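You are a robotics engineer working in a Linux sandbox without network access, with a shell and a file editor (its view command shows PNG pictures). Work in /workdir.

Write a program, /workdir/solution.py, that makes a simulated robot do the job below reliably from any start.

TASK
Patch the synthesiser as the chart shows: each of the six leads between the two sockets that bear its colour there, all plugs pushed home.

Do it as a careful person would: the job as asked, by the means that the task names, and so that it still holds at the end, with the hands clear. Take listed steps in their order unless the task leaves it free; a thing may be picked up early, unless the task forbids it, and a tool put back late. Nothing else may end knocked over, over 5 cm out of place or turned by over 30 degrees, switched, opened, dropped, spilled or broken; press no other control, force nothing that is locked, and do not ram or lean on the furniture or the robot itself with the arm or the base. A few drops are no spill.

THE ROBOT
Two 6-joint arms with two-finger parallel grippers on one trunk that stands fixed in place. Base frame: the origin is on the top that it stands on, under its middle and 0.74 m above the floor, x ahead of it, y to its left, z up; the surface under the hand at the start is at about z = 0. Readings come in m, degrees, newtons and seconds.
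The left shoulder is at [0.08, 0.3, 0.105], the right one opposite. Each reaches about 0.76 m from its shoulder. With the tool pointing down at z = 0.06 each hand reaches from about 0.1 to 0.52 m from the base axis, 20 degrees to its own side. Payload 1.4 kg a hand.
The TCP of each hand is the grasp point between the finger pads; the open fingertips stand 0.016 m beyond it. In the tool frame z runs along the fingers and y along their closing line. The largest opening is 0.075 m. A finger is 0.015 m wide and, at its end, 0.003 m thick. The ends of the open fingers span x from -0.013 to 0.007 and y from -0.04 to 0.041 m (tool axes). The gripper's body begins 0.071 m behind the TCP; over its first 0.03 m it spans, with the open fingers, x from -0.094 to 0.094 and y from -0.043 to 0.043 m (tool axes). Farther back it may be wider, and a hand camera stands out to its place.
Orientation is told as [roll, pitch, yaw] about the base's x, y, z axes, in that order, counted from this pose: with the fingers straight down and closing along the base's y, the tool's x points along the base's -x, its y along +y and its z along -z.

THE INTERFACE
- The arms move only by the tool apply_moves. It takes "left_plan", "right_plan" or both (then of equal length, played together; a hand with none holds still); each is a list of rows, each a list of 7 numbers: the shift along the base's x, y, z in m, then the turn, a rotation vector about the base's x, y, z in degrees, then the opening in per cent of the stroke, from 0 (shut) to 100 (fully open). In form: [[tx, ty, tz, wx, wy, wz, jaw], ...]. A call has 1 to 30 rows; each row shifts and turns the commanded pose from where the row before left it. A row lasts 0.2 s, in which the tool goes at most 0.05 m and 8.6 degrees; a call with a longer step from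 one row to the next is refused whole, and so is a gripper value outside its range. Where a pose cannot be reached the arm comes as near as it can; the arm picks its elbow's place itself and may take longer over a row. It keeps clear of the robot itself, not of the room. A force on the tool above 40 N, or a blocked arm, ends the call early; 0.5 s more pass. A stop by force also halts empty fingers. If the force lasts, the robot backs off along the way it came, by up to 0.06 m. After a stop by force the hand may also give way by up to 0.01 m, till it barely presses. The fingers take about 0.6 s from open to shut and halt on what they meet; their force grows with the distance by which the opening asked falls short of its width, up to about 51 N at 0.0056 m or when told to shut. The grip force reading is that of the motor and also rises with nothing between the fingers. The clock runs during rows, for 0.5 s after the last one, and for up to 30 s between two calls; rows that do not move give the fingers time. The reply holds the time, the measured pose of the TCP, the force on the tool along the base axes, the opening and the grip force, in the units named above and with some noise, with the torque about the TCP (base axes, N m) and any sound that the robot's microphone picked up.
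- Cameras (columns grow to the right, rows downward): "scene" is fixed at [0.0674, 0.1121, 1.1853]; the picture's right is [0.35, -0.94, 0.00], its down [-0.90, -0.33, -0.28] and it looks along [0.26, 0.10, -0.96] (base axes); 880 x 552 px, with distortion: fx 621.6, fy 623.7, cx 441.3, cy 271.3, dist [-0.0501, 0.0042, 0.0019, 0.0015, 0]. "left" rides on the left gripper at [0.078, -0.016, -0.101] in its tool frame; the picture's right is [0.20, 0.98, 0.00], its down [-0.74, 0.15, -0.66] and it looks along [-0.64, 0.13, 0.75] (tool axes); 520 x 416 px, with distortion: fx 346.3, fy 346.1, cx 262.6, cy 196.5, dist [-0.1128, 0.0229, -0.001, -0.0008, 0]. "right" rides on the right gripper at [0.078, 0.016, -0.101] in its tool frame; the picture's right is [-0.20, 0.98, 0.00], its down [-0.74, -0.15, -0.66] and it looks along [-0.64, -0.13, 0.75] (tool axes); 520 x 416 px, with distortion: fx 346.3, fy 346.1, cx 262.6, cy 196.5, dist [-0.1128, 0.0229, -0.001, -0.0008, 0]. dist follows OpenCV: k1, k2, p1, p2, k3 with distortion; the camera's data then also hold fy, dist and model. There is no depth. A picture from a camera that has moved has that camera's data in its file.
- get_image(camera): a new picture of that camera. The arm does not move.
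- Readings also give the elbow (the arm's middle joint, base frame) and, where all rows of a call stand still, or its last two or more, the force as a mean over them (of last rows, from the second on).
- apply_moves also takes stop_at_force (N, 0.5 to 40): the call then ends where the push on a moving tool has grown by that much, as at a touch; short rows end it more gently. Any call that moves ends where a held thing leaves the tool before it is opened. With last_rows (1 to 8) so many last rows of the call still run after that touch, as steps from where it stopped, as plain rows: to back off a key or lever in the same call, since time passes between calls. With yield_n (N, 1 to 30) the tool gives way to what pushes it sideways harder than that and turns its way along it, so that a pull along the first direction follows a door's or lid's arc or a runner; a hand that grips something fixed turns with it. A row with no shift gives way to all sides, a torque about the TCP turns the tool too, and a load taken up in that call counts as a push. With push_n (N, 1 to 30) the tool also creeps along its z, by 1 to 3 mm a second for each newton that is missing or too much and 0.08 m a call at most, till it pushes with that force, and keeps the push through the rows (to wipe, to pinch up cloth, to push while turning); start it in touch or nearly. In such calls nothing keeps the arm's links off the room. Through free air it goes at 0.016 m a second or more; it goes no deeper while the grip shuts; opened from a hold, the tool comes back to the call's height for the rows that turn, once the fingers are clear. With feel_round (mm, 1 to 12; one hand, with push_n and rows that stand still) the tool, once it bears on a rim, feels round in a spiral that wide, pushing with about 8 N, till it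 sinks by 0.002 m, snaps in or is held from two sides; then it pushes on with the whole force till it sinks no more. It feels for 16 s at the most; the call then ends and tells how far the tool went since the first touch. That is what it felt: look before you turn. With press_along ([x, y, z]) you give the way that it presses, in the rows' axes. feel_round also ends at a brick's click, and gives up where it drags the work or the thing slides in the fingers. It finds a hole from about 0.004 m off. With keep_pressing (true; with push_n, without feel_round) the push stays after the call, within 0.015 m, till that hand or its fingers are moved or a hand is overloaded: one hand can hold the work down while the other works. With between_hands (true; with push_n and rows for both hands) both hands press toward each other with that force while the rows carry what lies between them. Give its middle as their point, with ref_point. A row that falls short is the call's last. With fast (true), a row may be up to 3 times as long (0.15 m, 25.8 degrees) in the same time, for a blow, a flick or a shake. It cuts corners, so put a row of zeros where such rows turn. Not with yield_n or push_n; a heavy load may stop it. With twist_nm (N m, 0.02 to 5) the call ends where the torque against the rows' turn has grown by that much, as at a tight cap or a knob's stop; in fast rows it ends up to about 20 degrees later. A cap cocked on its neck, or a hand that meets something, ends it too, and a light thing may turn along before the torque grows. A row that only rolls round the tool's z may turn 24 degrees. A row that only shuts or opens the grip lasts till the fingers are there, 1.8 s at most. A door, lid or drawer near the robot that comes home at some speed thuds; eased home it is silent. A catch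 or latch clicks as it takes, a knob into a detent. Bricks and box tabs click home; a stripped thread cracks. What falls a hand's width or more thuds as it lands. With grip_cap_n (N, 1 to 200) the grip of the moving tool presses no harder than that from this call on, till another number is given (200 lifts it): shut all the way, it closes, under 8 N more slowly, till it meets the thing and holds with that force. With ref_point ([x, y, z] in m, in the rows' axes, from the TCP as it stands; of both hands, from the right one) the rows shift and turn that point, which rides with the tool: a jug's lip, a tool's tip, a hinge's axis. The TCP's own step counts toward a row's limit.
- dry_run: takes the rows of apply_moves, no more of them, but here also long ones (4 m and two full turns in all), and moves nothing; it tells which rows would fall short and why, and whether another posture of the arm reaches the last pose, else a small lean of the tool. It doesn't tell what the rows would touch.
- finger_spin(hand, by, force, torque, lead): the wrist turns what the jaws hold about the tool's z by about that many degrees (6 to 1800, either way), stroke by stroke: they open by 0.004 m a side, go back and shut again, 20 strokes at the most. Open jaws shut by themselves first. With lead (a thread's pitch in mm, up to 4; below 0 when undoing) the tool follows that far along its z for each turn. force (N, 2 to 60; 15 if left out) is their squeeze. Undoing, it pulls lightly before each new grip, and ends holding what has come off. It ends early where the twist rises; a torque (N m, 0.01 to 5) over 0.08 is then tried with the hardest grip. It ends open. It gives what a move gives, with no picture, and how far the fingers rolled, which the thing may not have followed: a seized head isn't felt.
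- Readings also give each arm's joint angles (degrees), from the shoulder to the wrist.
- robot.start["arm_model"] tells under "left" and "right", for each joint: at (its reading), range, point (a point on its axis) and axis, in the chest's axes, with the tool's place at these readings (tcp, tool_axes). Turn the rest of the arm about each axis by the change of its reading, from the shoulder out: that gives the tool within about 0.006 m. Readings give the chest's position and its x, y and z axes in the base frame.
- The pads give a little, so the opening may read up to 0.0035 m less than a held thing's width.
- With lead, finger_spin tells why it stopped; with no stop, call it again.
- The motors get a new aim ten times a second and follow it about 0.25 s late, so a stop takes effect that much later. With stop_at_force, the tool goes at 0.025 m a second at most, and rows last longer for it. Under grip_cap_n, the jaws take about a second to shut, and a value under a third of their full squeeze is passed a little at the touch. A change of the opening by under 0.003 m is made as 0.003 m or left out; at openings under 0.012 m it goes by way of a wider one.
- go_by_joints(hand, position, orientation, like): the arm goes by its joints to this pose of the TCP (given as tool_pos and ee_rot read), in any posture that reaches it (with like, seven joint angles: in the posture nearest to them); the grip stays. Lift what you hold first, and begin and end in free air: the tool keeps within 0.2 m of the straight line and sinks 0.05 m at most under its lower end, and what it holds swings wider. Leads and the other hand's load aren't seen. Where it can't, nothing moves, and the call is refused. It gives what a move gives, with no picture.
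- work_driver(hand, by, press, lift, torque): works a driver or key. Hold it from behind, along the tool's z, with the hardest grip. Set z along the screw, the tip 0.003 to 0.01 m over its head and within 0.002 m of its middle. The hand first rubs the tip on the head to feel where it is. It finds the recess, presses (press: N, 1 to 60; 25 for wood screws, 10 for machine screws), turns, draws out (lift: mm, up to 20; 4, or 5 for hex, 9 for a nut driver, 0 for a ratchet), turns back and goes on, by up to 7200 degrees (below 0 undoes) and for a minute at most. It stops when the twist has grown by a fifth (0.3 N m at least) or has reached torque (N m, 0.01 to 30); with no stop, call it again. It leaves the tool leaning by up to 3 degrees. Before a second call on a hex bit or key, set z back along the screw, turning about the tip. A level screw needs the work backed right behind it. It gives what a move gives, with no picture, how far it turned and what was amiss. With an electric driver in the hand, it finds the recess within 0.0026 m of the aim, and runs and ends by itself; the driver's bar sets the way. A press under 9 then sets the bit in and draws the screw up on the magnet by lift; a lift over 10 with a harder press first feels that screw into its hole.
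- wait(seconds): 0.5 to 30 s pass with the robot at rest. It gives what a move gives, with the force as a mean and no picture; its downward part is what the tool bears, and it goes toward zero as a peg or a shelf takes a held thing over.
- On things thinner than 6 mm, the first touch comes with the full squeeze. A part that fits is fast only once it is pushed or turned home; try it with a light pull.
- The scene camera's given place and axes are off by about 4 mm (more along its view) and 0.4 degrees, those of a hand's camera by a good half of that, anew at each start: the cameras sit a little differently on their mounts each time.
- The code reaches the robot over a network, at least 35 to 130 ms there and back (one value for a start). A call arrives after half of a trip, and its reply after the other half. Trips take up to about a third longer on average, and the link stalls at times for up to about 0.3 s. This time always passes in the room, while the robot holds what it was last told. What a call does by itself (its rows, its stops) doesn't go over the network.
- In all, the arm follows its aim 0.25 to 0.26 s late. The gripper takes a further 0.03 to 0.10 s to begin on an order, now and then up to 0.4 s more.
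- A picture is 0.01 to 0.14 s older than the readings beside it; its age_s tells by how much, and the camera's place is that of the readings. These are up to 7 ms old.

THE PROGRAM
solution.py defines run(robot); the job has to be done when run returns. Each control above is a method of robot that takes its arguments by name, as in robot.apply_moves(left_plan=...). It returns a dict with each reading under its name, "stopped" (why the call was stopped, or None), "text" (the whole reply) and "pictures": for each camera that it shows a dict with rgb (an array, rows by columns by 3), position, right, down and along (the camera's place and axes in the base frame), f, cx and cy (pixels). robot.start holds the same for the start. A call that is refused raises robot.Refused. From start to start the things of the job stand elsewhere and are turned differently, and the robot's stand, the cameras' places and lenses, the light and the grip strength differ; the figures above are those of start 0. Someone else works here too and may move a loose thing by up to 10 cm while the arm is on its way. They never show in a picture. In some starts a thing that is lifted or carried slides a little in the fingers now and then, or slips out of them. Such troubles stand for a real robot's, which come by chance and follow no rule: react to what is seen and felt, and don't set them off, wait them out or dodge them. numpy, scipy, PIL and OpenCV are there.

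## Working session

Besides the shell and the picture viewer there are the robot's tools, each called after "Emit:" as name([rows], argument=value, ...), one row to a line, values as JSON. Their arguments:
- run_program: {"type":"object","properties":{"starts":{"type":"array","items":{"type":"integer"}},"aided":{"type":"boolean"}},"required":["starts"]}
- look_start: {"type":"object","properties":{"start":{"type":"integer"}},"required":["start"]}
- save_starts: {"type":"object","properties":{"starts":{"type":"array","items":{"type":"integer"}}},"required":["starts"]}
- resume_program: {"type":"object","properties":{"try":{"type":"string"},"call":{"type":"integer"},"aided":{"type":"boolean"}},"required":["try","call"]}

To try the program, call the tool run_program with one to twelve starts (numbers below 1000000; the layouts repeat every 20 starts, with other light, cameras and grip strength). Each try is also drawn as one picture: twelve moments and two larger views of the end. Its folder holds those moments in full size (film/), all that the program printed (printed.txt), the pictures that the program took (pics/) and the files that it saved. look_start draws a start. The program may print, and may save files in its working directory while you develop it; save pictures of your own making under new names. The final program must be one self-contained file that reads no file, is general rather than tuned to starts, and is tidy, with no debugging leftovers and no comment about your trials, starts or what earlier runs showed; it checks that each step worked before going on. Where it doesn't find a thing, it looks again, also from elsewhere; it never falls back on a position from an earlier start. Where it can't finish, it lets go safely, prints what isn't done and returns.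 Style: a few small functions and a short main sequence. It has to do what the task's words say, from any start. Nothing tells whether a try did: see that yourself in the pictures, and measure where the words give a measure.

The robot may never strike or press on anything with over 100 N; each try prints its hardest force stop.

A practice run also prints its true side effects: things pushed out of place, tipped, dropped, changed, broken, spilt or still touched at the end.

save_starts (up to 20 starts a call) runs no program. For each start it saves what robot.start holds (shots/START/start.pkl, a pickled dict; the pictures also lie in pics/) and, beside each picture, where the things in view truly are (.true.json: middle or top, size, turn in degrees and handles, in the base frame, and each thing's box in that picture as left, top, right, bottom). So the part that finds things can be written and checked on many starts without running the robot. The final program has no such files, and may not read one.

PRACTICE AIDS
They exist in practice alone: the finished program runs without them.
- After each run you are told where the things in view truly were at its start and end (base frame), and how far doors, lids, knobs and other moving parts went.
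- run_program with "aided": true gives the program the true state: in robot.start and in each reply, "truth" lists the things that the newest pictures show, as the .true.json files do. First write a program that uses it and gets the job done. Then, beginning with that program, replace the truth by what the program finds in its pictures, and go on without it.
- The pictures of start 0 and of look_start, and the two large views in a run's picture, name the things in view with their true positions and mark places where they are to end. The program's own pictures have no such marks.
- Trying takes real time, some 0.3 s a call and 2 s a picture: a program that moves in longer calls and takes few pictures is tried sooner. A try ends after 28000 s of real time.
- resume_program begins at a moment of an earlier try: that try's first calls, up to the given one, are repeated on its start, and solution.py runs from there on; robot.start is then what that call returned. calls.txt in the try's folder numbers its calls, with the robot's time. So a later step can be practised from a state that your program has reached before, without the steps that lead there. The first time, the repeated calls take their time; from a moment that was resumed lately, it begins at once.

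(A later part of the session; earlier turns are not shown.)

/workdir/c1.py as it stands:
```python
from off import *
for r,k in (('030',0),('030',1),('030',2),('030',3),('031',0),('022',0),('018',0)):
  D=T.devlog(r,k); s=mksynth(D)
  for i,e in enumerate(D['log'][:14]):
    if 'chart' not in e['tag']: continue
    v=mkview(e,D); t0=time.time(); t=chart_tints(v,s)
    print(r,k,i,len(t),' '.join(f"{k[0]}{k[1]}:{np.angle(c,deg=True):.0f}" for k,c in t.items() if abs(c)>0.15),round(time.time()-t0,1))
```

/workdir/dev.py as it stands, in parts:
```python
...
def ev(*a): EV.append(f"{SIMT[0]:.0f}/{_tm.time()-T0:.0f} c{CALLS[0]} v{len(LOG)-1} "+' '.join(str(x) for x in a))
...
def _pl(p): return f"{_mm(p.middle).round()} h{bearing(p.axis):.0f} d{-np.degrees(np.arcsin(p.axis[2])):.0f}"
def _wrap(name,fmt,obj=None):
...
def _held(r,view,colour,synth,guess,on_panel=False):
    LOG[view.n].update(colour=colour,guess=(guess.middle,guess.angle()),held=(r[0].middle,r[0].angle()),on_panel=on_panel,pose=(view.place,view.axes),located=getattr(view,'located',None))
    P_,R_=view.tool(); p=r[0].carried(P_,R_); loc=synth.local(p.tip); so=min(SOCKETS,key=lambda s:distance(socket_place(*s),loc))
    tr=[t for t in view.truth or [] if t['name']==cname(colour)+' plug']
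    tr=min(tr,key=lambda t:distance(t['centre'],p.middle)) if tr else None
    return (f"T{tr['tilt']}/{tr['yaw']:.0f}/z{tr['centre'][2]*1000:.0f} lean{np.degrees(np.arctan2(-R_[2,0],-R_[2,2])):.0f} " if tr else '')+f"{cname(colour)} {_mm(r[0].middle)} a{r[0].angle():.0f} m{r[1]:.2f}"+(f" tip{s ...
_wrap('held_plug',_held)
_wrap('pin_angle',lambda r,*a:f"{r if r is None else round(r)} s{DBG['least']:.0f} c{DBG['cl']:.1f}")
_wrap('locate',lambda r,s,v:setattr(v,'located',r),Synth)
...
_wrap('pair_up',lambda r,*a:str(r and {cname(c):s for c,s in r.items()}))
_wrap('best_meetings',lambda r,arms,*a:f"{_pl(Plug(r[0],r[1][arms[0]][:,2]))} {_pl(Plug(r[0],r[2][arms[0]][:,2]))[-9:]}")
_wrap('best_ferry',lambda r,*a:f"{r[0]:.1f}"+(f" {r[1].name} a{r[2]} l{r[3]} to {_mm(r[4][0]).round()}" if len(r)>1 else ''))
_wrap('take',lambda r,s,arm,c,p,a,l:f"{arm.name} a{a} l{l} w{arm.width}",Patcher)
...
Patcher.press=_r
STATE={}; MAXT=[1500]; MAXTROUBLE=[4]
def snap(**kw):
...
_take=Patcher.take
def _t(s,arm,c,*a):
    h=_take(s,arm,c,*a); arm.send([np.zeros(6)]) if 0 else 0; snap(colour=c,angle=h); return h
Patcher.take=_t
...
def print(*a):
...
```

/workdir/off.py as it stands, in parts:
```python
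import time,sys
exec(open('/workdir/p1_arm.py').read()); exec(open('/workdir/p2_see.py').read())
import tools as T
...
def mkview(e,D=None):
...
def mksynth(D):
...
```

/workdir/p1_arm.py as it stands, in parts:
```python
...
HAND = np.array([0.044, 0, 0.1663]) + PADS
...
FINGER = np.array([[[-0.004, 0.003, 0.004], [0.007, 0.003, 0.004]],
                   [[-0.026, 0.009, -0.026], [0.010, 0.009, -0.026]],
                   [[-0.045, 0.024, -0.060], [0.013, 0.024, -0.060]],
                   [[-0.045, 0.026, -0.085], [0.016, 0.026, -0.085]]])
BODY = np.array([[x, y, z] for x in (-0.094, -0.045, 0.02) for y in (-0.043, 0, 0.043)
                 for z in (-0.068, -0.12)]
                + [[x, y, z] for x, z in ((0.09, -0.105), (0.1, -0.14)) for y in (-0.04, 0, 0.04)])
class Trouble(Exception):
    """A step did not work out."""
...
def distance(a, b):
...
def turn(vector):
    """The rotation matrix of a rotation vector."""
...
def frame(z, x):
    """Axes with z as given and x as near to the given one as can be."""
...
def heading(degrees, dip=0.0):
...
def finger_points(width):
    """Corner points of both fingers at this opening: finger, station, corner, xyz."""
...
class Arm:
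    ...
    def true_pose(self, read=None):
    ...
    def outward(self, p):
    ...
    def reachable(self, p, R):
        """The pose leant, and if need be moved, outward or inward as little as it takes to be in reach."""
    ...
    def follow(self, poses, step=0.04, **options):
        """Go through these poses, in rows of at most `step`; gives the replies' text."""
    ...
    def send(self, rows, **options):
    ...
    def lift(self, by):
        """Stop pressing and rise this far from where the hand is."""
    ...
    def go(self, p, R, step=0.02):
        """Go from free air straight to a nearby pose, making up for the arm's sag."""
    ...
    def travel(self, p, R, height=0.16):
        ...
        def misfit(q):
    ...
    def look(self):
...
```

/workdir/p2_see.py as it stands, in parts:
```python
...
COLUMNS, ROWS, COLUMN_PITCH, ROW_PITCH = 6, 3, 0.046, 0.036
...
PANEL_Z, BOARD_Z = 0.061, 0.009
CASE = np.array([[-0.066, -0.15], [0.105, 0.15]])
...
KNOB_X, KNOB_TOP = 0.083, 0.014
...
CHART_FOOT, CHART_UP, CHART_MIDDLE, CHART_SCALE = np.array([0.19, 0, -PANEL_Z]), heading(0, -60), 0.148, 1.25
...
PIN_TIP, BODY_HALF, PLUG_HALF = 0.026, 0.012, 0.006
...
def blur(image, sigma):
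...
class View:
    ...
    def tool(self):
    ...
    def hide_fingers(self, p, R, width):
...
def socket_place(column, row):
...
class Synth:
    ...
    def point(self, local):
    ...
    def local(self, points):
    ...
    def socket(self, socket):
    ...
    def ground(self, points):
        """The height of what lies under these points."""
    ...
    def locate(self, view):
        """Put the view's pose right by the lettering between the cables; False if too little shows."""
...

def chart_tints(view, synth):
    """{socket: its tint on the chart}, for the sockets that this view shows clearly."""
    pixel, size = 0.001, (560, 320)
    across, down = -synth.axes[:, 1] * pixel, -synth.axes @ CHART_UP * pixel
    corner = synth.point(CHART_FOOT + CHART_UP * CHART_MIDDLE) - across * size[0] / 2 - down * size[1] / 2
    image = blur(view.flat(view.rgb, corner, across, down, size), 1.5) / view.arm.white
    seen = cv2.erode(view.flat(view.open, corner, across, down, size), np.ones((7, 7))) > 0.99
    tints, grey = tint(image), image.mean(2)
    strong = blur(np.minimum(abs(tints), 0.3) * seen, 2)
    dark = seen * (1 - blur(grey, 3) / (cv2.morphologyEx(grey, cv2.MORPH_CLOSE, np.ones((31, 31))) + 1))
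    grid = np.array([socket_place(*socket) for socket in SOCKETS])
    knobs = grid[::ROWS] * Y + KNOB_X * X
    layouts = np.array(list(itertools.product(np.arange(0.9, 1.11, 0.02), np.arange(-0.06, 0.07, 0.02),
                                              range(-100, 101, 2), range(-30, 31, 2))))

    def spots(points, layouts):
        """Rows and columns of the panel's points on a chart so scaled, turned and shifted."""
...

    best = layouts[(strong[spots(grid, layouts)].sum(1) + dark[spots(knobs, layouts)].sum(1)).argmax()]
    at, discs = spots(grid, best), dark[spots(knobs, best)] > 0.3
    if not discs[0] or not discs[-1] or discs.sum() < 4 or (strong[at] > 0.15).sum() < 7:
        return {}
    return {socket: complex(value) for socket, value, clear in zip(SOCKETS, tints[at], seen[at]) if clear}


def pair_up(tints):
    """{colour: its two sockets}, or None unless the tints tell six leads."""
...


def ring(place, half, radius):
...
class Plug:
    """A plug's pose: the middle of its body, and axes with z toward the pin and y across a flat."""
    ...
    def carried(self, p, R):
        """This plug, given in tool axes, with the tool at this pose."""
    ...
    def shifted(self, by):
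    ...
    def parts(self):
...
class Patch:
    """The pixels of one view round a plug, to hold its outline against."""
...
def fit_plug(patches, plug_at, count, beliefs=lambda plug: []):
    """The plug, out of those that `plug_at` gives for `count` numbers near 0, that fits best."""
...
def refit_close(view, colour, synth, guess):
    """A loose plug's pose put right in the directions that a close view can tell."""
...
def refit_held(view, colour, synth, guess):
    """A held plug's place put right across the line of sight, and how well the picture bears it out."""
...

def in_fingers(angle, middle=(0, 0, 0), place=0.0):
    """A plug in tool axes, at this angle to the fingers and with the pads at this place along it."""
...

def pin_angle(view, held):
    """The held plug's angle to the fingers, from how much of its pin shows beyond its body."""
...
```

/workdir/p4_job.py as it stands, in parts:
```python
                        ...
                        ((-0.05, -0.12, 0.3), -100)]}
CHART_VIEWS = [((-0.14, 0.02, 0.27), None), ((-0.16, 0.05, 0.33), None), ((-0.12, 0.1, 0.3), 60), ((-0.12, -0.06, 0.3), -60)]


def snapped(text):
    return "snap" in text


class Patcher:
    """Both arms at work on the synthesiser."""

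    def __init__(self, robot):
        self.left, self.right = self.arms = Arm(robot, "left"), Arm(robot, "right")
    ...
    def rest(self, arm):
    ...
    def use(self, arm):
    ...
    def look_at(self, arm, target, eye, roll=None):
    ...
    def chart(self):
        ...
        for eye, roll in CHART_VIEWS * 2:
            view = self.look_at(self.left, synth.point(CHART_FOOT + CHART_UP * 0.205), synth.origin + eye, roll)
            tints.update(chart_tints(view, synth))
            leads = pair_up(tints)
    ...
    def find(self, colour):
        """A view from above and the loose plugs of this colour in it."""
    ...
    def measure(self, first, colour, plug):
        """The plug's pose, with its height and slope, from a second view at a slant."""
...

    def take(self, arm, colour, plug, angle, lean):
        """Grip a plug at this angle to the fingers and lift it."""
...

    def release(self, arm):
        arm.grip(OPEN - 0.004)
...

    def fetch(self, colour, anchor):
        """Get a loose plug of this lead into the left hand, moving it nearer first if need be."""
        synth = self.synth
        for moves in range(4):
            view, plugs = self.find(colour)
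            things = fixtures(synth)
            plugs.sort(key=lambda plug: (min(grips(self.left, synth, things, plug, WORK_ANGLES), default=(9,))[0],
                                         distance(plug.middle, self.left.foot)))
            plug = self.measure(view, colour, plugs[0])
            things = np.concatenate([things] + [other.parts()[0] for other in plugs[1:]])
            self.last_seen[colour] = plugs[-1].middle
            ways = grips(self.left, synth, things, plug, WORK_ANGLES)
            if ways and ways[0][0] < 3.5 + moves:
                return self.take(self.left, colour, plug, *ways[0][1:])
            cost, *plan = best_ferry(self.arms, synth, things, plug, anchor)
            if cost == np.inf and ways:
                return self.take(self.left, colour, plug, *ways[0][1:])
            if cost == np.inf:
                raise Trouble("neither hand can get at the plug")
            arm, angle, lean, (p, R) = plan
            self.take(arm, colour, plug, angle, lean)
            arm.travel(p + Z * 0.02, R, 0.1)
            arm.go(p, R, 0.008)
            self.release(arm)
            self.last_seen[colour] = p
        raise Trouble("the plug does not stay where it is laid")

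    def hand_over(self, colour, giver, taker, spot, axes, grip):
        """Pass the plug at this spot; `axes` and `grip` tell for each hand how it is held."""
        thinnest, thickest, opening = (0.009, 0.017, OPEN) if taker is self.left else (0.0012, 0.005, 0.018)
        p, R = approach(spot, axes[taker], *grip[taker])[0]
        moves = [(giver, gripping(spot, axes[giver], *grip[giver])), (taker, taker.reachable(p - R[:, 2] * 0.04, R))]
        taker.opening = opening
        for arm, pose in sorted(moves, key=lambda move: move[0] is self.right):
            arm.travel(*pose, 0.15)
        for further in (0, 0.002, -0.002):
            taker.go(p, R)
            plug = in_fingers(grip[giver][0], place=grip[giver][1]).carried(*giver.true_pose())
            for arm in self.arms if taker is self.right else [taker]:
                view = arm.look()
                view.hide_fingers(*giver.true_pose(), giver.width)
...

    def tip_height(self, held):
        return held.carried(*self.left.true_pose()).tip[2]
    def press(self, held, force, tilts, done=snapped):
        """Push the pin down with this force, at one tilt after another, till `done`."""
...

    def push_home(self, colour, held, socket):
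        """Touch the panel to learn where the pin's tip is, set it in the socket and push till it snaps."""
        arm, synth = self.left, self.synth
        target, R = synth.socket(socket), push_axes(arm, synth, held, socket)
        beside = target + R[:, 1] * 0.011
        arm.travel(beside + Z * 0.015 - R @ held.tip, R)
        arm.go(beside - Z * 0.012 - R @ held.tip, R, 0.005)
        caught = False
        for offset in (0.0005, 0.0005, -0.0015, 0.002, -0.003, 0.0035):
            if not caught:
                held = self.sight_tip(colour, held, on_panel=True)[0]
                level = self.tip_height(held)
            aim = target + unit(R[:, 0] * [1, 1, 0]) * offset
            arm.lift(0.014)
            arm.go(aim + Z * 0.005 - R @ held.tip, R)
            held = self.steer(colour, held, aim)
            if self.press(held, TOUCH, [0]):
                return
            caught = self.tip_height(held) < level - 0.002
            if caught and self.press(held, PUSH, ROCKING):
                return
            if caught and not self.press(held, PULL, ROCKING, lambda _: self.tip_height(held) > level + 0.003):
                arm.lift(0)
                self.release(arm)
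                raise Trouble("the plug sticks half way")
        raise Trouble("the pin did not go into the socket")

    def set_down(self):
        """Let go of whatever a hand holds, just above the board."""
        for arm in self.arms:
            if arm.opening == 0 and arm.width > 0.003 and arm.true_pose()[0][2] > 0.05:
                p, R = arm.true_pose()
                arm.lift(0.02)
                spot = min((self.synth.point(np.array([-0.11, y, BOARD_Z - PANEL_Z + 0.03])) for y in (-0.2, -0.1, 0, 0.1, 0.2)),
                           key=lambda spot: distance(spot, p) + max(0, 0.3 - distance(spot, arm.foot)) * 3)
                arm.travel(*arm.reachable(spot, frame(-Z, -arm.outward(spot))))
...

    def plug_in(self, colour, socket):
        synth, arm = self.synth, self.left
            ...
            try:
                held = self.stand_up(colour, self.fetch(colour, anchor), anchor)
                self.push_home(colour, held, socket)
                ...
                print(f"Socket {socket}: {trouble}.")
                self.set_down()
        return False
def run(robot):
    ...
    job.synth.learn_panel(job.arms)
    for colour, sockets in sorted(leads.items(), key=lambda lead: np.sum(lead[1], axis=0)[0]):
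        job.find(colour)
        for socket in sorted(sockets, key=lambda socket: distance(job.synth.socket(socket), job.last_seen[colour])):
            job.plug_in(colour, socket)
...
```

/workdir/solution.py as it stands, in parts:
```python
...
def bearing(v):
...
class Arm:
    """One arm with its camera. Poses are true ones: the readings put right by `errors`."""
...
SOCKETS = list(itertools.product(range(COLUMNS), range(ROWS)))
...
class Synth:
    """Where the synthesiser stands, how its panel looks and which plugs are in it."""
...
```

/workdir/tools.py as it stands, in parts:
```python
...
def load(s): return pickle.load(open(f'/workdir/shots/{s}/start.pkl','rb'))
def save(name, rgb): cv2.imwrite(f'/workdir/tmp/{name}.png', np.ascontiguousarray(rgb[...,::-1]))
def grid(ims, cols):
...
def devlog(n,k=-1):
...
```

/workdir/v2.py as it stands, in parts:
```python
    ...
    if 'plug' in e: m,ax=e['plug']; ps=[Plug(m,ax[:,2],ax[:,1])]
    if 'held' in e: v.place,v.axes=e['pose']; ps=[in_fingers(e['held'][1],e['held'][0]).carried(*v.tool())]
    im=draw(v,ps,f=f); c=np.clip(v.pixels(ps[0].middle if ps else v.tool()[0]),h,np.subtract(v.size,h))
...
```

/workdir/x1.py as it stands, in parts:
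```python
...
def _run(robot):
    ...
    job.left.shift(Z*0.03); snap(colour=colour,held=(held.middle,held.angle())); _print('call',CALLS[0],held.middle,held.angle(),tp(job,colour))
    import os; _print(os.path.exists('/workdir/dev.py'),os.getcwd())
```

View /workdir/start0/pics/000_scene.png

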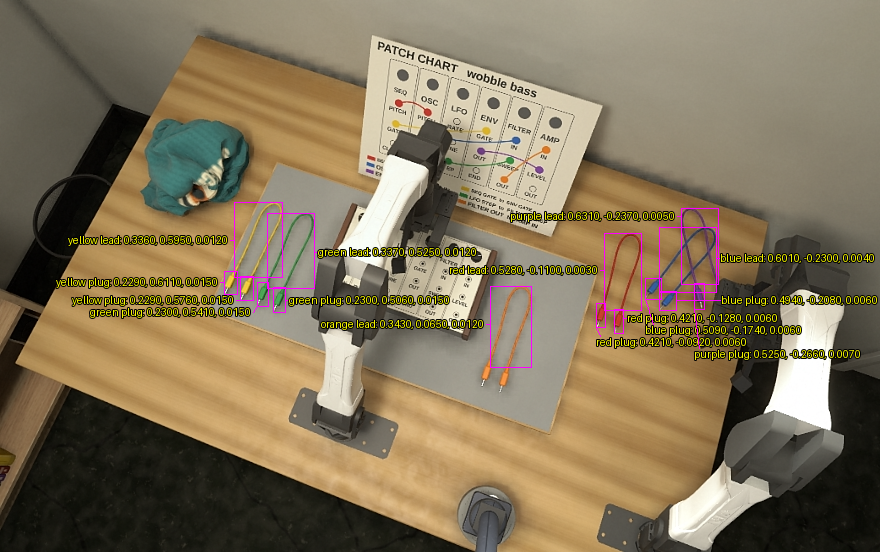

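```bash
cd /workdir; cat > c9.py <<'E'
from off import *
import re
src=open('p2_see.py').read()
f=src[src.index('def chart_tints'):src.index('def pair_up')].replace("    if not discs[0]","    G.update(locals())\n    if not discs[0]")
G={}; exec(f); ims=[]
for r,k,i in (('030',0,11),('030',2,8),('030',3,7),('031',0,8)):
    D=T.devlog(r,k); s=mksynth(D); v=mkview(D['log'][i],D); chart_tints(v,s)
    im=np.clip(G['image']*(0.5+0.5*G['seen'][...,None])*1.5,0,255).astype(np.uint8)
    for pts in (G['grid'],G['knobs']):
        for y,x in zip(*G['spots'](pts,G['best'])): cv2.circle(im,(int(x),int(y)),2,(255,0,255),-1)
    print(G['best'],G['dark'][G['spots'](G['knobs'],G['best'])].round(2),G['seen'][G['spots'](G['knobs'],G['best'])]); ims.append(im)
T.save('s',T.grid(ims,2))
E
python3 c9.py
```

```text
[  1.     0.02 -10.     2.  ] [0.02 0.57 0.57 0.57 0.57 0.56] [ True  True  True  True  True  True]
[1.04 0.   2.   8.  ] [0.59 0.59 0.59 0.59 0.6  0.  ] [ True  True  True  True  True False]
[ 1.  0. 18.  4.] [0.56 0.57 0.57 0.57 0.58 0.  ] [ True  True  True  True  True False]
[1.04 0.   2.   8.  ] [0.59 0.59 0.59 0.59 0.6  0.  ] [ True  True  True  True  True False]
```

View /workdir/tmp/s.png

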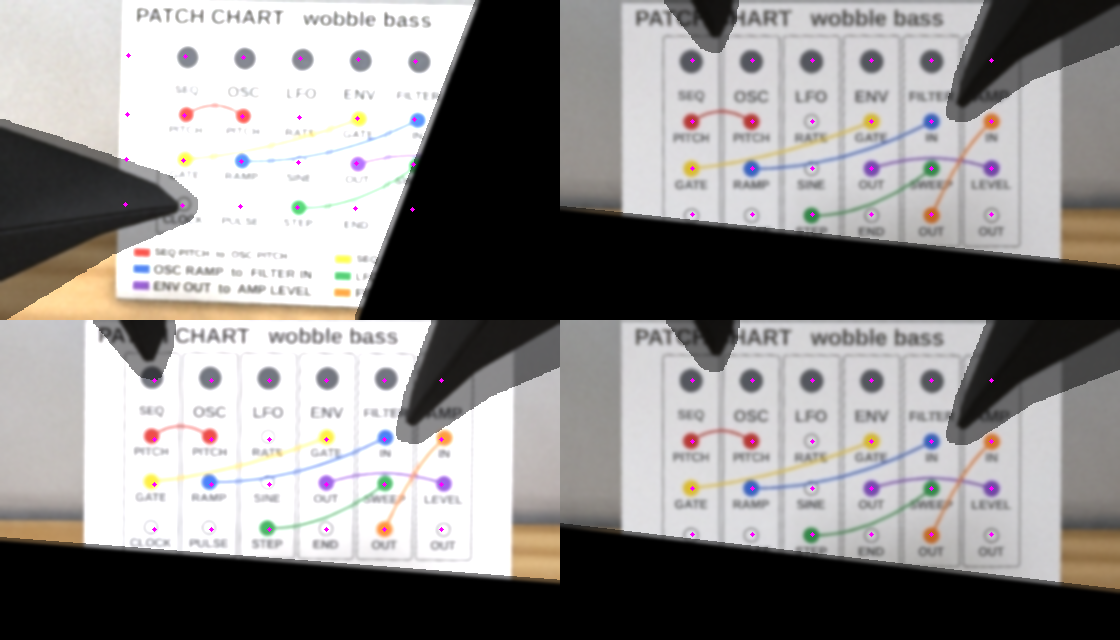

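```bash
cd /workdir; python3 - <<'E'
s=open('p2_see.py').read()
s=s.replace("""    dark = seen * (1 - blur(grey, 3) / (cv2.morphologyEx(grey, cv2.MORPH_CLOSE, np.ones((31, 31))) + 1))
""","""    dark = seen * (0.7 - blur(grey, 3) / (cv2.morphologyEx(grey, cv2.MORPH_CLOSE, np.ones((31, 31))) + 1))
""")
s=s.replace("""    at, discs = spots(grid, best), dark[spots(knobs, best)] > 0.3
    if not discs[0] or not discs[-1] or discs.sum() < 4 or (strong[at] > 0.15).sum() < 7:
""","""    at, discs = spots(grid, best), dark[spots(knobs, best)]
    if discs.min() < -0.1 or (discs > 0).sum() < 4 or discs[0] <= 0 >= discs[-1] or (strong[at] > 0.15).sum() < 7:
""")
i=s.index('def pin_angle')
s=s[:i].rstrip()+'\n'
open('p2_see.py','w').write(s)
d=open('dev.py').read()
d='\n'.join(l for l in d.split('\n') if not l.startswith("_wrap('pin_angle'"))
open('dev.py','w').write(d)
E
python3 c1.py
```

```text
030 0 10 16 00:32 01:80 10:31 11:-108 22:165 30:80 31:-63 40:-108 41:165 50:57 51:-64 1.8
030 0 11 13 00:31 01:80 10:31 11:-109 22:166 30:80 31:-63 40:-109 41:164 0.3
030 0 12 13 00:32 01:81 10:32 11:-108 22:165 30:80 31:-63 40:-109 41:166 50:56 0.3
030 0 13 12 00:32 01:80 10:32 11:-108 22:165 30:80 31:-64 40:-108 0.3
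030 1 7 16 00:32 01:80 10:31 11:-108 22:165 30:80 31:-63 40:-108 41:165 42:56 50:56 1.4
030 1 8 15 10:32 11:-107 22:164 30:80 31:-63 40:-108 41:164 42:56 50:56 51:-62 0.3
030 2 8 18 00:31 01:81 10:31 11:-108 22:165 30:80 31:-64 40:-108 41:165 42:55 50:56 51:-63 0.3
030 3 7 18 00:31 01:80 10:31 11:-108 22:166 30:80 31:-63 40:-108 41:166 42:56 50:56 51:-63 1.1
031 0 8 18 00:31 01:80 10:31 11:-108 22:165 30:80 31:-64 40:-108 41:165 42:55 50:56 51:-64 0.3
018 0 7 16 00:32 01:80 10:32 11:-108 22:165 30:80 31:-63 40:-108 41:165 42:56 51:-63 1.9
018 0 8 16 00:32 10:32 11:-108 22:165 30:80 31:-63 40:-108 41:164 42:56 50:56 51:-62 0.4
```

```bash
cd /workdir; mkdir -p old2; cp p1_arm.py p2_see.py p3_plan.py p4_job.py dev.py old2/; python3 - <<'E'
s=open('p2_see.py').read()
i=s.index('def in_fingers')
s=s[:i]+'''def in_fingers(grip, width):
    """The plug in tool axes when it is gripped so; a wide opening means that the pads are on its edges."""
    angle, place = grip
    axis = turn(Y * angle) @ Z
    return Plug(-axis * place, axis, turn(axis * 45 * (width > 0.013)) @ Y)


def held_plug(view, colour, synth, guess, on_panel=False):
    """The plug in the fingers, in tool axes, by its front edge. It shows its distance only `on_panel`."""
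    p, R = view.tool()
    start = guess.carried(p, R)
    across = frame(start.middle - view.place, view.axes[:, 0])[:, :2]
    patch = Patch(view, colour, synth.colours, p - 0.014 * across[:, 1], 0.014, held=True)

    def plug_at(x):
        shift = across @ x * 0.002
        if on_panel:
            tip, eye = synth.local(start.tip + shift)[2], synth.local(view.place)[2]
            shift += (start.tip + shift - view.place) * tip / (eye - tip)
        return start.shifted(shift)

    first = min(np.outer(range(-5, 6), (0, 1)), key=lambda x: np.square(patch.misfit(plug_at(x), 4)).sum())
    plug = fit_plug([patch], lambda x: plug_at(first + x), 2)
    return guess.shifted((plug.middle - start.middle) @ R), patch.match(plug)
'''
open('p2_see.py','w').write(s)
E
cat > p3_plan.py <<'E'


# Grips: the angle from the fingers to the plug, and the pads' place along the plug.
UPRIGHT, BY_PIN = (16, 0.0), (122, 0.020)
BODY_GRIPS = [(angle, -0.002) for angle in (30, 45, 60, 70, 80, 90, 100, -30, -45, -55, -65, -75)]
PIN_GRIPS = [(angle, 0.020) for angle in (114, 122, 130)]
CARRY_GRIPS = [(sign * angle, -0.002) for sign in (1, -1) for angle in range(45, 136, 15)]
OPEN, HOVER, TETHER = 0.026, 0.04, 0.22
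TOUCH, PUSH, PULL, STIFFNESS = 14, 19, -10, 750          # newtons, and the arm's newtons per metre
ROCKING = np.interp(range(30), (1, 3, 8, 15, 24, 29), (0, 5, -7.5, 10, -12.5, 0))
ATTITUDES = Rotation.random(12000, random_state=0).as_matrix()
MEETING_SPOTS = np.array(list(itertools.product((0.2, 0.25, 0.3, 0.35), np.arange(-0.1, 0.36, 0.05), (0.15, 0.19))))


def fixtures(synth):
    """Points on the case, its knobs and plugs, the chart and the pole between the arms."""
    top = np.array([[x, y, 0] for x in np.linspace(*CASE[:, 0], 18) for y in np.linspace(*CASE[:, 1], 31)])
    rim = top[(top[:, :2] == CASE[:, None]).any((0, 2))]
    knobs = [ring(KNOB_TOP, 0, 0.012) + socket_place(column, 0) * Y + KNOB_X * X for column in range(COLUMNS)]
    plugs = [ring(z, 0, radius) + socket_place(*socket) for socket in synth.plugged
             for z, radius in ((0.012, 0.007), (0.024, 0.007), (0.04, 0.003))]
    chart = [CHART_FOOT + CHART_UP * up + Y * y for up in np.arange(0, 0.3, 0.03) for y in np.arange(-0.26, 0.27, 0.04)]
    pole = [ring(z, 0, 0.06) for z in np.arange(0.01, 0.4, 0.04)]
    return np.concatenate([synth.point(np.concatenate([rim, rim - 0.025 * Z, *knobs, *plugs, chart])), *pole])


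def clearance(synth, things, p, R, opening):
    """How far the gripper stays off these points and, but for its fingertips, off the ground."""
    x, y, z = ((things - p) @ R).T
    back, front, thickness = (np.interp(-z, -FINGER[:, 0, 2], a) for a in (*FINGER[:, :, 0].T, FINGER[:, 0, 1]))
    solids = ([back - x, x - front, abs(y) - opening / 2 - thickness, z - 0.004, -0.085 - z],
              [-0.094 - x, x - 0.02, abs(y) - 0.043, z + 0.068, -0.2 - z],
              [-x, x - 0.1, abs(y) - 0.04, z + 0.1, -0.15 - z])
    outline = p + np.concatenate([BODY, finger_points(opening)[:, 1:].reshape(-1, 3)]) @ R.T
    return min(*(np.max(sides, axis=0).min() for sides in solids), (outline[:, 2] - synth.ground(outline)).min())


def risk(arm, synth, things, poses, opening):
    """0 for poses well in reach and clear of things, more near the limits, infinite beyond them."""
    slack = min(arm.slack(*pose) for pose in poses)
    gap = min(clearance(synth, things, *pose, opening) for pose in poses) if slack > 2 else 0
    if gap < 0.002:
        return np.inf
    return max(0, 1 - slack / 8) + 2 * max(0, 1 - gap / 0.012)


def gripping(middle, axes, grip, back=0.0):
    """The pose that grips a plug with these axes so, or stands back from it."""
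    R = axes @ turn(-Y * grip[0])
    return middle + axes[..., 2] * grip[1] - R[..., 2] * back, R


def from_above(plug, grip, lean, back=0.0):
    """The pose that grips a lying plug so, leaning sideways, or stands back from it."""
    up = turn(plug.axis * lean) @ Z
    return gripping(plug.middle, frame(plug.axis, up * np.sign(grip[0])), grip, back)


def picks(arm, synth, things, plug, grips):
    """The ways to take a lying plug with one of these grips as (cost, grip, lean), best first."""
    found = []
    for grip, lean in itertools.product(grips, (0, -12, 12, -24, 24)):
        poses = [from_above(plug, grip, lean, back) for back in (0, HOVER)]
        slant = (np.degrees(np.arccos(-poses[0][1][2, 2])) / 50) ** 2
        found.append((risk(arm, synth, things, poses, OPEN) + slant + (lean / 20) ** 2 + 0.2 * (grip[0] < 0), grip, lean))
    return sorted(pick for pick in found if pick[0] < np.inf)


def best_pick(arms, synth, things, plug):
    """The best way to take a plug for plugging in, by its body with the left hand or by its pin with the right."""
    left, right = arms
    plans = [(cost, left, *way) for cost, *way in picks(left, synth, things, plug, BODY_GRIPS)]
    plans += [(cost + 6 * abs(plug.axis[2]), right, *way) for cost, *way in picks(right, synth, things, plug, PIN_GRIPS)]
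    return min(plans, key=lambda plan: plan[0], default=(np.inf,))


def laying_places(synth, anchor):
    """Free spots on the board round the synthesiser that a lead reaches from `anchor`."""
    spots = [(-0.135, y) for y in np.arange(-0.25, 0.26, 0.05)] + [(x, y) for x in (-0.08, -0.02) for y in (-0.23, 0.23)]
    spots = [synth.point(np.array([x, y, 0])) * [1, 1, 0] + Z * (BOARD_Z + PLUG_HALF) for x, y in spots]
    return [spot for spot in spots if anchor is None or distance(spot, anchor) < TETHER]


def best_ferry(arms, synth, things, plug, anchor):
    """How to move a plug to where the left hand takes it well: (cost, arm, grip, lean, pose to let go at)."""
    places = [Plug(spot, heading(angle)) for spot in laying_places(synth, anchor) for angle in range(0, 360, 45)]
    costs = [min(picks(arms[0], synth, things, place, BODY_GRIPS[2::3]), default=(np.inf,))[0] for place in places]
    plans = []
    for arm in arms:
        for cost, grip, lean in picks(arm, synth, things, plug, CARRY_GRIPS)[:8]:
            for place_cost, place in zip(costs, places):
                poses = [from_above(place, grip, 0, back) for back in (0, HOVER)]
                way = 4 * distance(plug.middle, place.middle) + 0.6 * distance(plug.axis, place.axis)
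                plans.append((cost + place_cost + way + risk(arm, synth, things, poses, OPEN), arm, grip, lean, poses[0]))
    return min(plans, key=lambda plan: plan[0], default=(np.inf,))


def approach(middle, axes, grip):
    """The poses from which a hand sees, nears and grips a plug that the other one holds out."""
    angle, place = grip
    return [gripping(middle, axes, (angle + np.sign(90 - angle) * swing, place), back)
            for swing, back in ((25, 0.04), (0, 0.015), (0, -0.001))]


def meeting(arms, synth, spot, grips, other_end):
    """The best way for the hands to share a plug at this spot: its cost and the plug's axes for each of them."""
    axes = np.concatenate([np.stack([ATTITUDES, ATTITUDES @ turn(Z * roll)], 1) for roll in (90, -90)])
    cost = np.zeros(len(axes))
    for i, grip in enumerate(grips):
        fingers = axes[:, i] @ turn(-Y * grip[0])[:, 2]
        likely = (fingers[:, 2] < 0.2) & (fingers @ arms[i].outward(spot) > 0.15)
        axes, cost = axes[likely], cost[likely]
    for i, (arm, grip) in enumerate(zip(arms, grips)):
        slack = np.min([arm.slack(*pose) for pose in approach(spot, axes[:, i], grip)[::2]], axis=0)
        axes, cost = axes[slack > 4], (cost + 2 * np.maximum(0, 1 - slack / 16))[slack > 4]
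    for i, grip in enumerate(grips):
        p, R = gripping(spot, axes[:, i], grip)
        outline = p[:, None] + np.r_[BODY, [-HAND]] @ R.swapaxes(1, 2)
        height = (outline[..., 2] - synth.ground(outline)).min(1)
        cost += 2 * np.maximum(0, 1 - height / 0.1) + 100 * np.maximum(0, 0.05 - height)
    span = np.linalg.norm(spot - 0.04 * axes[:, 0, :, 2] - other_end, axis=1)
    cost += 4 * span + 40 * np.maximum(0, span - TETHER)
    return (cost.min(), dict(zip(arms, axes[cost.argmin()]))) if len(cost) else (np.inf, None)


def best_meetings(arms, synth, stages, other_end):
    """A spot where the hands can share a plug with each of these pairs of grips, and how they do."""
    plans = []
    for spot in sorted(MEETING_SPOTS, key=lambda spot: distance(spot, other_end))[:32]:
        costs, ways = zip(*(meeting(arms, synth, spot, grips, other_end) for grips in stages))
        plans.append((sum(costs), spot, ways))
    cost, *plan = min(plans, key=lambda plan: plan[0])
    if cost == np.inf:
        raise Trouble("the hands cannot meet")
    return plan


def push_axes(arm, synth, held, socket):
    """The tool's axes that hold the plug square over this socket, with room to push and rock it."""
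    things, target, plans = fixtures(synth), synth.socket(socket), []
    for swing in range(-90, 91, 15):
        R = frame(-synth.axes[:, 2], turn(Z * swing) @ -arm.outward(target)) @ turn(-Y * held.angle())
        poses = [(target + Z * z - R @ held.tip, R) for z in (-0.014, 0.015, 0.045)]
        room = min(arm.slack(target - Z * (PUSH / STIFFNESS + 0.01) - tilted @ held.tip, tilted)
                   for tilted in (R @ turn(Y * tilt) for tilt in (-6, 6)))
        plans.append((risk(arm, synth, things, poses, 0.022) + max(0, 1 - room / 2) + (swing / 60) ** 2, R))
    cost, R = min(plans, key=lambda plan: plan[0])
    if cost == np.inf:
        raise Trouble("the socket is out of reach")
    return R
E
python3 - <<'E'
s=open('/workdir/p4_job.py').read()
s=s.replace('''CHART_VIEWS = [((-0.14, 0.02, 0.27), None), ((-0.16, 0.05, 0.33), None), ((-0.12, 0.1, 0.3), 60), ((-0.12, -0.06, 0.3), -60)]
''','''CHART_VIEWS = [((-0.14, 0.02, 0.27), None), ((-0.12, -0.08, 0.3), None), ((-0.12, 0.1, 0.3), None),
               ((-0.12, 0.1, 0.3), 60), ((-0.12, -0.06, 0.3), -60), ((-0.16, 0.05, 0.33), None)]
# Where the pin is set down, one try after another, in millimetres from the socket's middle.
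TRIES = [(0, 0), (0, 0), (-1.5, 0), (1.5, 0), (0, 1.5), (0, -1.5), (-3, 0), (3, 0)]
''')
s=s.replace('''            view = self.look_at(self.left, synth.point(CHART_FOOT + CHART_UP * 0.205), synth.origin + eye, roll)
''','''            target = synth.point(CHART_FOOT + CHART_UP * 0.19 + Y * eye[1] * 0.6)
            view = self.look_at(self.left, target, synth.origin + eye, roll)
''')
a=s.index('    def take('); b=s.index('    def release(')
s=s[:a]+'''    def take(self, colour, plug, arm, grip, lean):
        """Grip a lying plug so and lift it."""
        self.use(arm)
        arm.opening = OPEN
        arm.travel(*from_above(plug, grip, lean, HOVER))
        plug, match = refit_close(arm.look(), colour, self.synth, plug)
        if match < 0.4:
            raise Trouble("the plug is not where it was seen")
        p, R = from_above(plug, grip, lean)
        if arm.slack(p, R) < 2:
            R = arm.true_pose(arm.aim)[1]
        arm.go(p - R[:, 2] * 0.014, R)
        arm.go(p - Z * 0.004, R, 0.008)
        arm.grip(0)
        arm.lift(0.025)
        if not holds(arm, grip):
            raise Trouble(f"the {arm.name} fingers closed to {arm.width} m, not on the plug")
        return arm, grip

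'''+s[b:]
s=s.replace('''def snapped(text):
    return "snap" in text
''','''def snapped(text):
    return "snap" in text


def holds(arm, grip):
    """Whether the opening tells of a plug's pin or body, whichever this grip is on."""
    return 0.0012 < arm.width < 0.005 if grip[1] > BODY_HALF else 0.009 < arm.width < 0.017
''')
a=s.index('    def fetch('); b=s.index('    def tip_height(')
s=s[:a]+'''    def fetch(self, colour, anchor):
        """Pick up a loose plug of this lead, moving it to a better place first if need be."""
        synth = self.synth
        for moves in range(4):
            view, plugs = self.find(colour)
            things = fixtures(synth)
            plugs.sort(key=lambda plug: best_pick(self.arms, synth, things, plug)[0])
            plug = self.measure(view, colour, plugs[0])
            things = np.concatenate([things] + [other.parts()[0] for other in plugs[1:]])
            self.last_seen[colour] = plugs[-1].middle
            cost, *pick = best_pick(self.arms, synth, things, plug)
            ferry_cost, *ferry = (np.inf,) if cost < 3.5 + moves else best_ferry(self.arms, synth, things, plug, anchor)
            if ferry_cost == np.inf == cost:
                raise Trouble("neither hand can get at the plug")
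            if ferry_cost == np.inf:
                return self.take(colour, plug, *pick)
            (arm, _), (p, R) = self.take(colour, plug, *ferry[:3]), ferry[3]
            arm.travel(p + Z * 0.02, R, 0.12)
            arm.go(p, R, 0.008)
            self.release(arm)
            self.last_seen[colour] = p
        raise Trouble("the plug does not stay where it is laid")

    def hand_over(self, colour, giver, taker, spot, axes, grip):
        """Pass the plug at this spot; `axes` and `grip` tell for each hand how it is held."""
        p, R = approach(spot, axes[taker], grip[taker])[0]
        moves = [(giver, gripping(spot, axes[giver], grip[giver])), (taker, taker.reachable(p - R[:, 2] * 0.04, R))]
        taker.opening = opening = OPEN if taker is self.left else 0.018
        for arm, pose in sorted(moves, key=lambda move: move[0] is self.right):
            arm.travel(*pose, 0.15)
        for further in (0, 0.002, -0.002):
            taker.go(p, R)
            plug = in_fingers(grip[giver], giver.width).carried(*giver.true_pose())
            for arm in self.arms if taker is self.right else [taker]:
                view = arm.look()
                view.hide_fingers(*giver.true_pose(), giver.width)
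                plug, match = refit_held(view, colour, self.synth, plug)
                if match < 0.4:
                    raise Trouble("the plug is not in the fingers")
            for pose in approach(plug.middle + plug.axis * further, frame(plug.axis, axes[taker][:, 0]), grip[taker])[1:]:
                taker.go(*pose, 0.012)
            taker.grip(0)
            if holds(taker, grip[taker]):
                return self.withdraw(giver)
            self.withdraw(taker, opening)
        raise Trouble(f"the {taker.name} hand did not get hold of the plug")

    def withdraw(self, arm, opening=0.02):
        arm.grip(opening)
        p, R = arm.true_pose()
        arm.aim = arm.read
        arm.follow([arm.reachable(p - R[:, 2] * back, R) for back in (0.04, 0.08)], 0.02)

    def stand_up(self, colour, holder, grip, anchor):
        """Have the left hand take the plug nearly in line with its fingers while the right one holds the pin."""
        stages = [(grip, BY_PIN), (UPRIGHT, BY_PIN)] if holder is self.left else [(UPRIGHT, grip)]
        other_end = self.last_seen[colour] if anchor is None else anchor + Z * 0.04
        spot, ways = best_meetings(self.arms, self.synth, stages, other_end)
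        for grips, axes in zip(stages, ways):
            taker = self.right if holder is self.left else self.left
            self.hand_over(colour, holder, taker, spot, axes, dict(zip(self.arms, grips)))
            holder = taker
        self.rest(self.right)
        return in_fingers(UPRIGHT, self.left.width)

    def sight_tip(self, colour, held, on_panel=False):
        """The plug in the left fingers and the place of its pin's tip, by the panel's lettering."""
        view = self.left.look()
        self.synth.locate(view)
        held, match = held_plug(view, colour, self.synth, held, on_panel)
        if match < 0.4:
            raise Trouble("the plug is not in the fingers")
        return held, held.carried(*view.tool()).tip

    def steer(self, colour, held, target):
        """Lower the pin to just over `target`, correcting the way by sight; gives the plug and its tip's height."""
        for height in (0.0055, 0.0035, 0.003, 0.003):
            held, tip = self.sight_tip(colour, held)
            level = self.tip_height(held) - (tip - target)[2]
            if distance(tip[:2], target[:2]) < 0.0007 and tip[2] < target[2] + 0.007:
                break
            self.left.shift(target + Z * height - tip)
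        return held, level

'''+s[b:]
a=s.index('    def push_home('); b=s.index('    def plug_in(')
s=s[:a]+'''    def push_home(self, colour, held, socket):
        """Set the pin in the socket and push till it snaps. A miss shows where the pin's tip truly is."""
        arm, synth = self.left, self.synth
        target, R = synth.socket(socket), push_axes(arm, synth, held, socket)
        arm.travel(target + Z * 0.025 - R @ held.tip, R)
        for offset in TRIES:
            aim = target + (R @ np.r_[offset, 0] * [1, 1, 0]) / 1000
            arm.go(aim + Z * 0.009 - R @ held.tip, R, 0.008)
            held, level = self.steer(colour, held, aim)
            if self.press(held, TOUCH, [0]):
                return
            if self.tip_height(held) > level - 0.0035:
                held = self.sight_tip(colour, held, on_panel=True)[0]
            elif self.press(held, PUSH, ROCKING):
                return
            elif not self.press(held, PULL, ROCKING, lambda _: self.tip_height(held) > level + 0.003):
                arm.lift(0)
                self.release(arm)
                raise Trouble("the plug sticks half way")
            arm.lift(0.018)
        raise Trouble("the pin did not go into the socket")

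    def set_down(self, colour, anchor):
        """Let go of the plug low over the board, if a hand still holds it."""
        for arm in self.arms:
            if arm.opening == 0 and arm.width > 0.0012 and arm.true_pose()[0][2] > 0.05:
                self.use(arm)
                spot = min(laying_places(self.synth, anchor), key=lambda spot: abs(distance(spot, arm.foot) - 0.3))
                arm.lift(0.02)
                arm.travel(*arm.reachable(spot + Z * 0.025, frame(-Z, -arm.outward(spot))))
                self.last_seen[colour] = spot
            if arm.opening == 0:
                self.release(arm)

'''+s[b:]
s=s.replace("held = self.stand_up(colour, self.fetch(colour, anchor), anchor)","held = self.stand_up(colour, *self.fetch(colour, anchor), anchor)")
s=s.replace("self.set_down()","self.set_down(colour, anchor)")
s=s.replace("""key=lambda lead: np.sum(lead[1], axis=0)[0]):
        job.find(colour)
""","""key=lambda lead: np.sum(lead[1], axis=0)[1]):
        if colour not in job.last_seen:
            job.find(colour)
""")
open('/workdir/p4_job.py','w').write(s)

d=open('/workdir/dev.py').read()
d=d.replace("""_wrap('best_meetings',lambda r,arms,*a:f"{_pl(Plug(r[0],r[1][arms[0]][:,2]))} {_pl(Plug(r[0],r[2][arms[0]][:,2]))[-9:]}")""",
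"""_wrap('best_meetings',lambda r,arms,s,st,o:f"span{distance(r[0],o)*1000:.0f} "+' '.join(_pl(Plug(r[0],w[arms[0]][:,2])) for w in r[1]))""")
d=d.replace("""f" {r[1].name} a{r[2]} l{r[3]} to""","""f" {r[1].name} a{r[2][0]} l{r[3]} to""")
d=d.replace("""lambda r,s,arm,c,p,a,l:f"{arm.name} a{a} l{l} w{arm.width}\"""","""lambda r,s,c,p,arm,a,l:f"{arm.name} a{a[0]} l{l} w{arm.width}\"""")
d=d.replace("""def _t(s,arm,c,*a):
    h=_take(s,arm,c,*a); arm.send([np.zeros(6)]) if 0 else 0; snap(colour=c,angle=h); return h""","""def _t(s,c,*a):
    h=_take(s,c,*a); snap(colour=c,holder=h[0].name,grip=h[1]); return h
_ph=Patcher.push_home
def _h(s,c,held,so):
    snap(colour=c,socket=so,held=held); _ph(s,c,held,so)
    if HOMELOOK[0]: s.left.lift(-0.002); ev('HOME'); s.sight_tip(c,held)
Patcher.push_home=_h; HOMELOOK=[1]""")
d=d.replace("held=(r[0].middle,r[0].angle()),","held=(r[0].middle,r[0].axes),")
d=d.replace("MAXT=[1500]; MAXTROUBLE=[4]","MAXT=[2100]; MAXTROUBLE=[6]")
open('/workdir/dev.py','w').write(d)
for f in ('v.py','v2.py'):
    t=open('/workdir/'+f).read().replace("in_fingers(e['held'][1],e['held'][0])","Plug(e['held'][0],e['held'][1][:,2],e['held'][1][:,1])"); open('/workdir/'+f,'w').write(t)
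E
./build.sh p3_plan.py p4_job.py dev.py; grep -n "def plug_in" -A 22 p4_job.py
```

```text
283:    def plug_in(self, colour, socket):
284-        synth, arm = self.synth, self.left
285-        anchor = next((synth.socket(other) for other, c in synth.plugged.items() if c == colour), None)
286-        for _ in range(5):
287-            try:
288-                held = self.stand_up(colour, *self.fetch(colour, anchor), anchor)
289-                self.push_home(colour, held, socket)
290-                synth.plugged[socket] = colour
291-                arm.lift(-0.002)
292-                self.release(arm)
293-                way = self.last_seen[colour] - synth.socket(socket)
294-                self.last_seen[colour] -= way * [1, 1, 0] * max(0, 1 - 0.2 / np.linalg.norm(way))
295-                return True
296-            except Trouble as trouble:
297-                print(f"Socket {socket}: {trouble}.")
298-                self.set_down(colour, anchor)
299-        return False
300-
301-
302-def run(robot):
303-    job = Patcher(robot)
304-    job.survey(job.left, 7)
305-    job.synth.learn_panel(job.arms[:1])
```

```bash
cd /workdir; cat > t20.py <<'E'
import pickle,time,numpy as np
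import solution as S
from solution import *
D=pickle.load(open('runs/031_start3/state.pkl','rb')); St=pickle.loads(D['state'][33])
arms=[Arm.__new__(Arm),Arm.__new__(Arm)]
for a,d in zip(arms,St['arms']): a.__dict__.update(d); a.errors=np.r_[a.errors,0,0,0][:15]
s=Synth(None); s.__dict__.update(St['synth']); print_=S._print; th=fixtures(s); print_(s.origin)
for m,h,dip in (((.42,-.1,.006),180,0),((.52,-.27,.006),180,0),((.32,-.45,.006),170,0),((.55,-.5,.006),200,0),((.24,-.05,.015),180,0),((.3,-.03,.022),-90,25),((.3,-.03,.022),0,25),((.3,-.03,.022),90,25),((.2,.2,.02),-90,20),((.2,.2,.02),180,20),((.2,.2,.02),0,20)):
    p=Plug(m,heading(h,dip)); t=time.time(); r=best_pick(arms,s,th,p); t1=time.time()-t
    print_(m,h,dip,round(r[0],2),len(r)>1 and (r[1].name,r[2],r[3]),round(t1,2))
t=time.time(); r=best_ferry(arms,s,th,Plug((.42,-.1,.006),heading(180)),None); print_(r[0],r[1].name,r[2:4],r[4][0],time.time()-t)
t=time.time(); r=best_meetings(arms,s,[(UPRIGHT,BY_PIN)],np.array([.42,-.1,0])); print_(r[0],time.time()-t)
t=time.time(); r=best_meetings(arms,s,[(UPRIGHT,BY_PIN)],np.array([.5,-.4,0])); print_(r[0],time.time()-t)
for so in SOCKETS:
    try: R=push_axes(arms[0],s,in_fingers(UPRIGHT,0.011),so); print_(so,round(bearing(-R[:,0])),end='; ')
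    except Trouble: print_(so,'X',end='; ')
E
python3 t20.py
```

```text
[0.3152 0.1402 0.061 ]
(0.42, -0.1, 0.006) 180 0 0.23 ('right', (114, 0.02), 0) 0.05
(0.52, -0.27, 0.006) 180 0 0.23 ('right', (114, 0.02), 0) 0.05
(0.32, -0.45, 0.006) 170 0 0.49 ('right', (114, 0.02), 0) 0.05
(0.55, -0.5, 0.006) 200 0 0.23 ('right', (114, 0.02), 0) 0.04
(0.24, -0.05, 0.015) 180 0 0.4 ('left', (100, -0.002), 0) 0.05
(0.3, -0.03, 0.022) -90 25 1.02 ('left', (-65, -0.002), 0) 0.06
(0.3, -0.03, 0.022) 0 25 3.89 ('left', (-45, -0.002), 24) 0.05
(0.3, -0.03, 0.022) 90 25 0.42 ('left', (60, -0.002), -12) 0.05
(0.2, 0.2, 0.02) -90 20 0.41 ('left', (-75, -0.002), 0) 0.06
(0.2, 0.2, 0.02) 180 20 0.22 ('left', (70, -0.002), 0) 0.06
(0.2, 0.2, 0.02) 0 20 0.51 ('left', (-75, -0.002), 0) 0.04
0.7367670439461573 right ((90, -0.002), 0) [ 0.2383 -0.0902  0.015 ] 3.562816858291626
[ 0.35 -0.1   0.15] 0.7123281955718994
[ 0.35 -0.1   0.15] 0.7281897068023682
(0, 0) -9; (0, 1) -10; (0, 2) -12; (1, 0) -17; (1, 1) -20; (1, 2) -23; (2, 0) -25; (2, 1) -28; (2, 2) -32; (3, 0) -32; (3, 1) -36; (3, 2) -40; (4, 0) -38; (4, 1) -42; (4, 2) -46; (5, 0) -43; (5, 1) -47; (5, 2) -51; 
```

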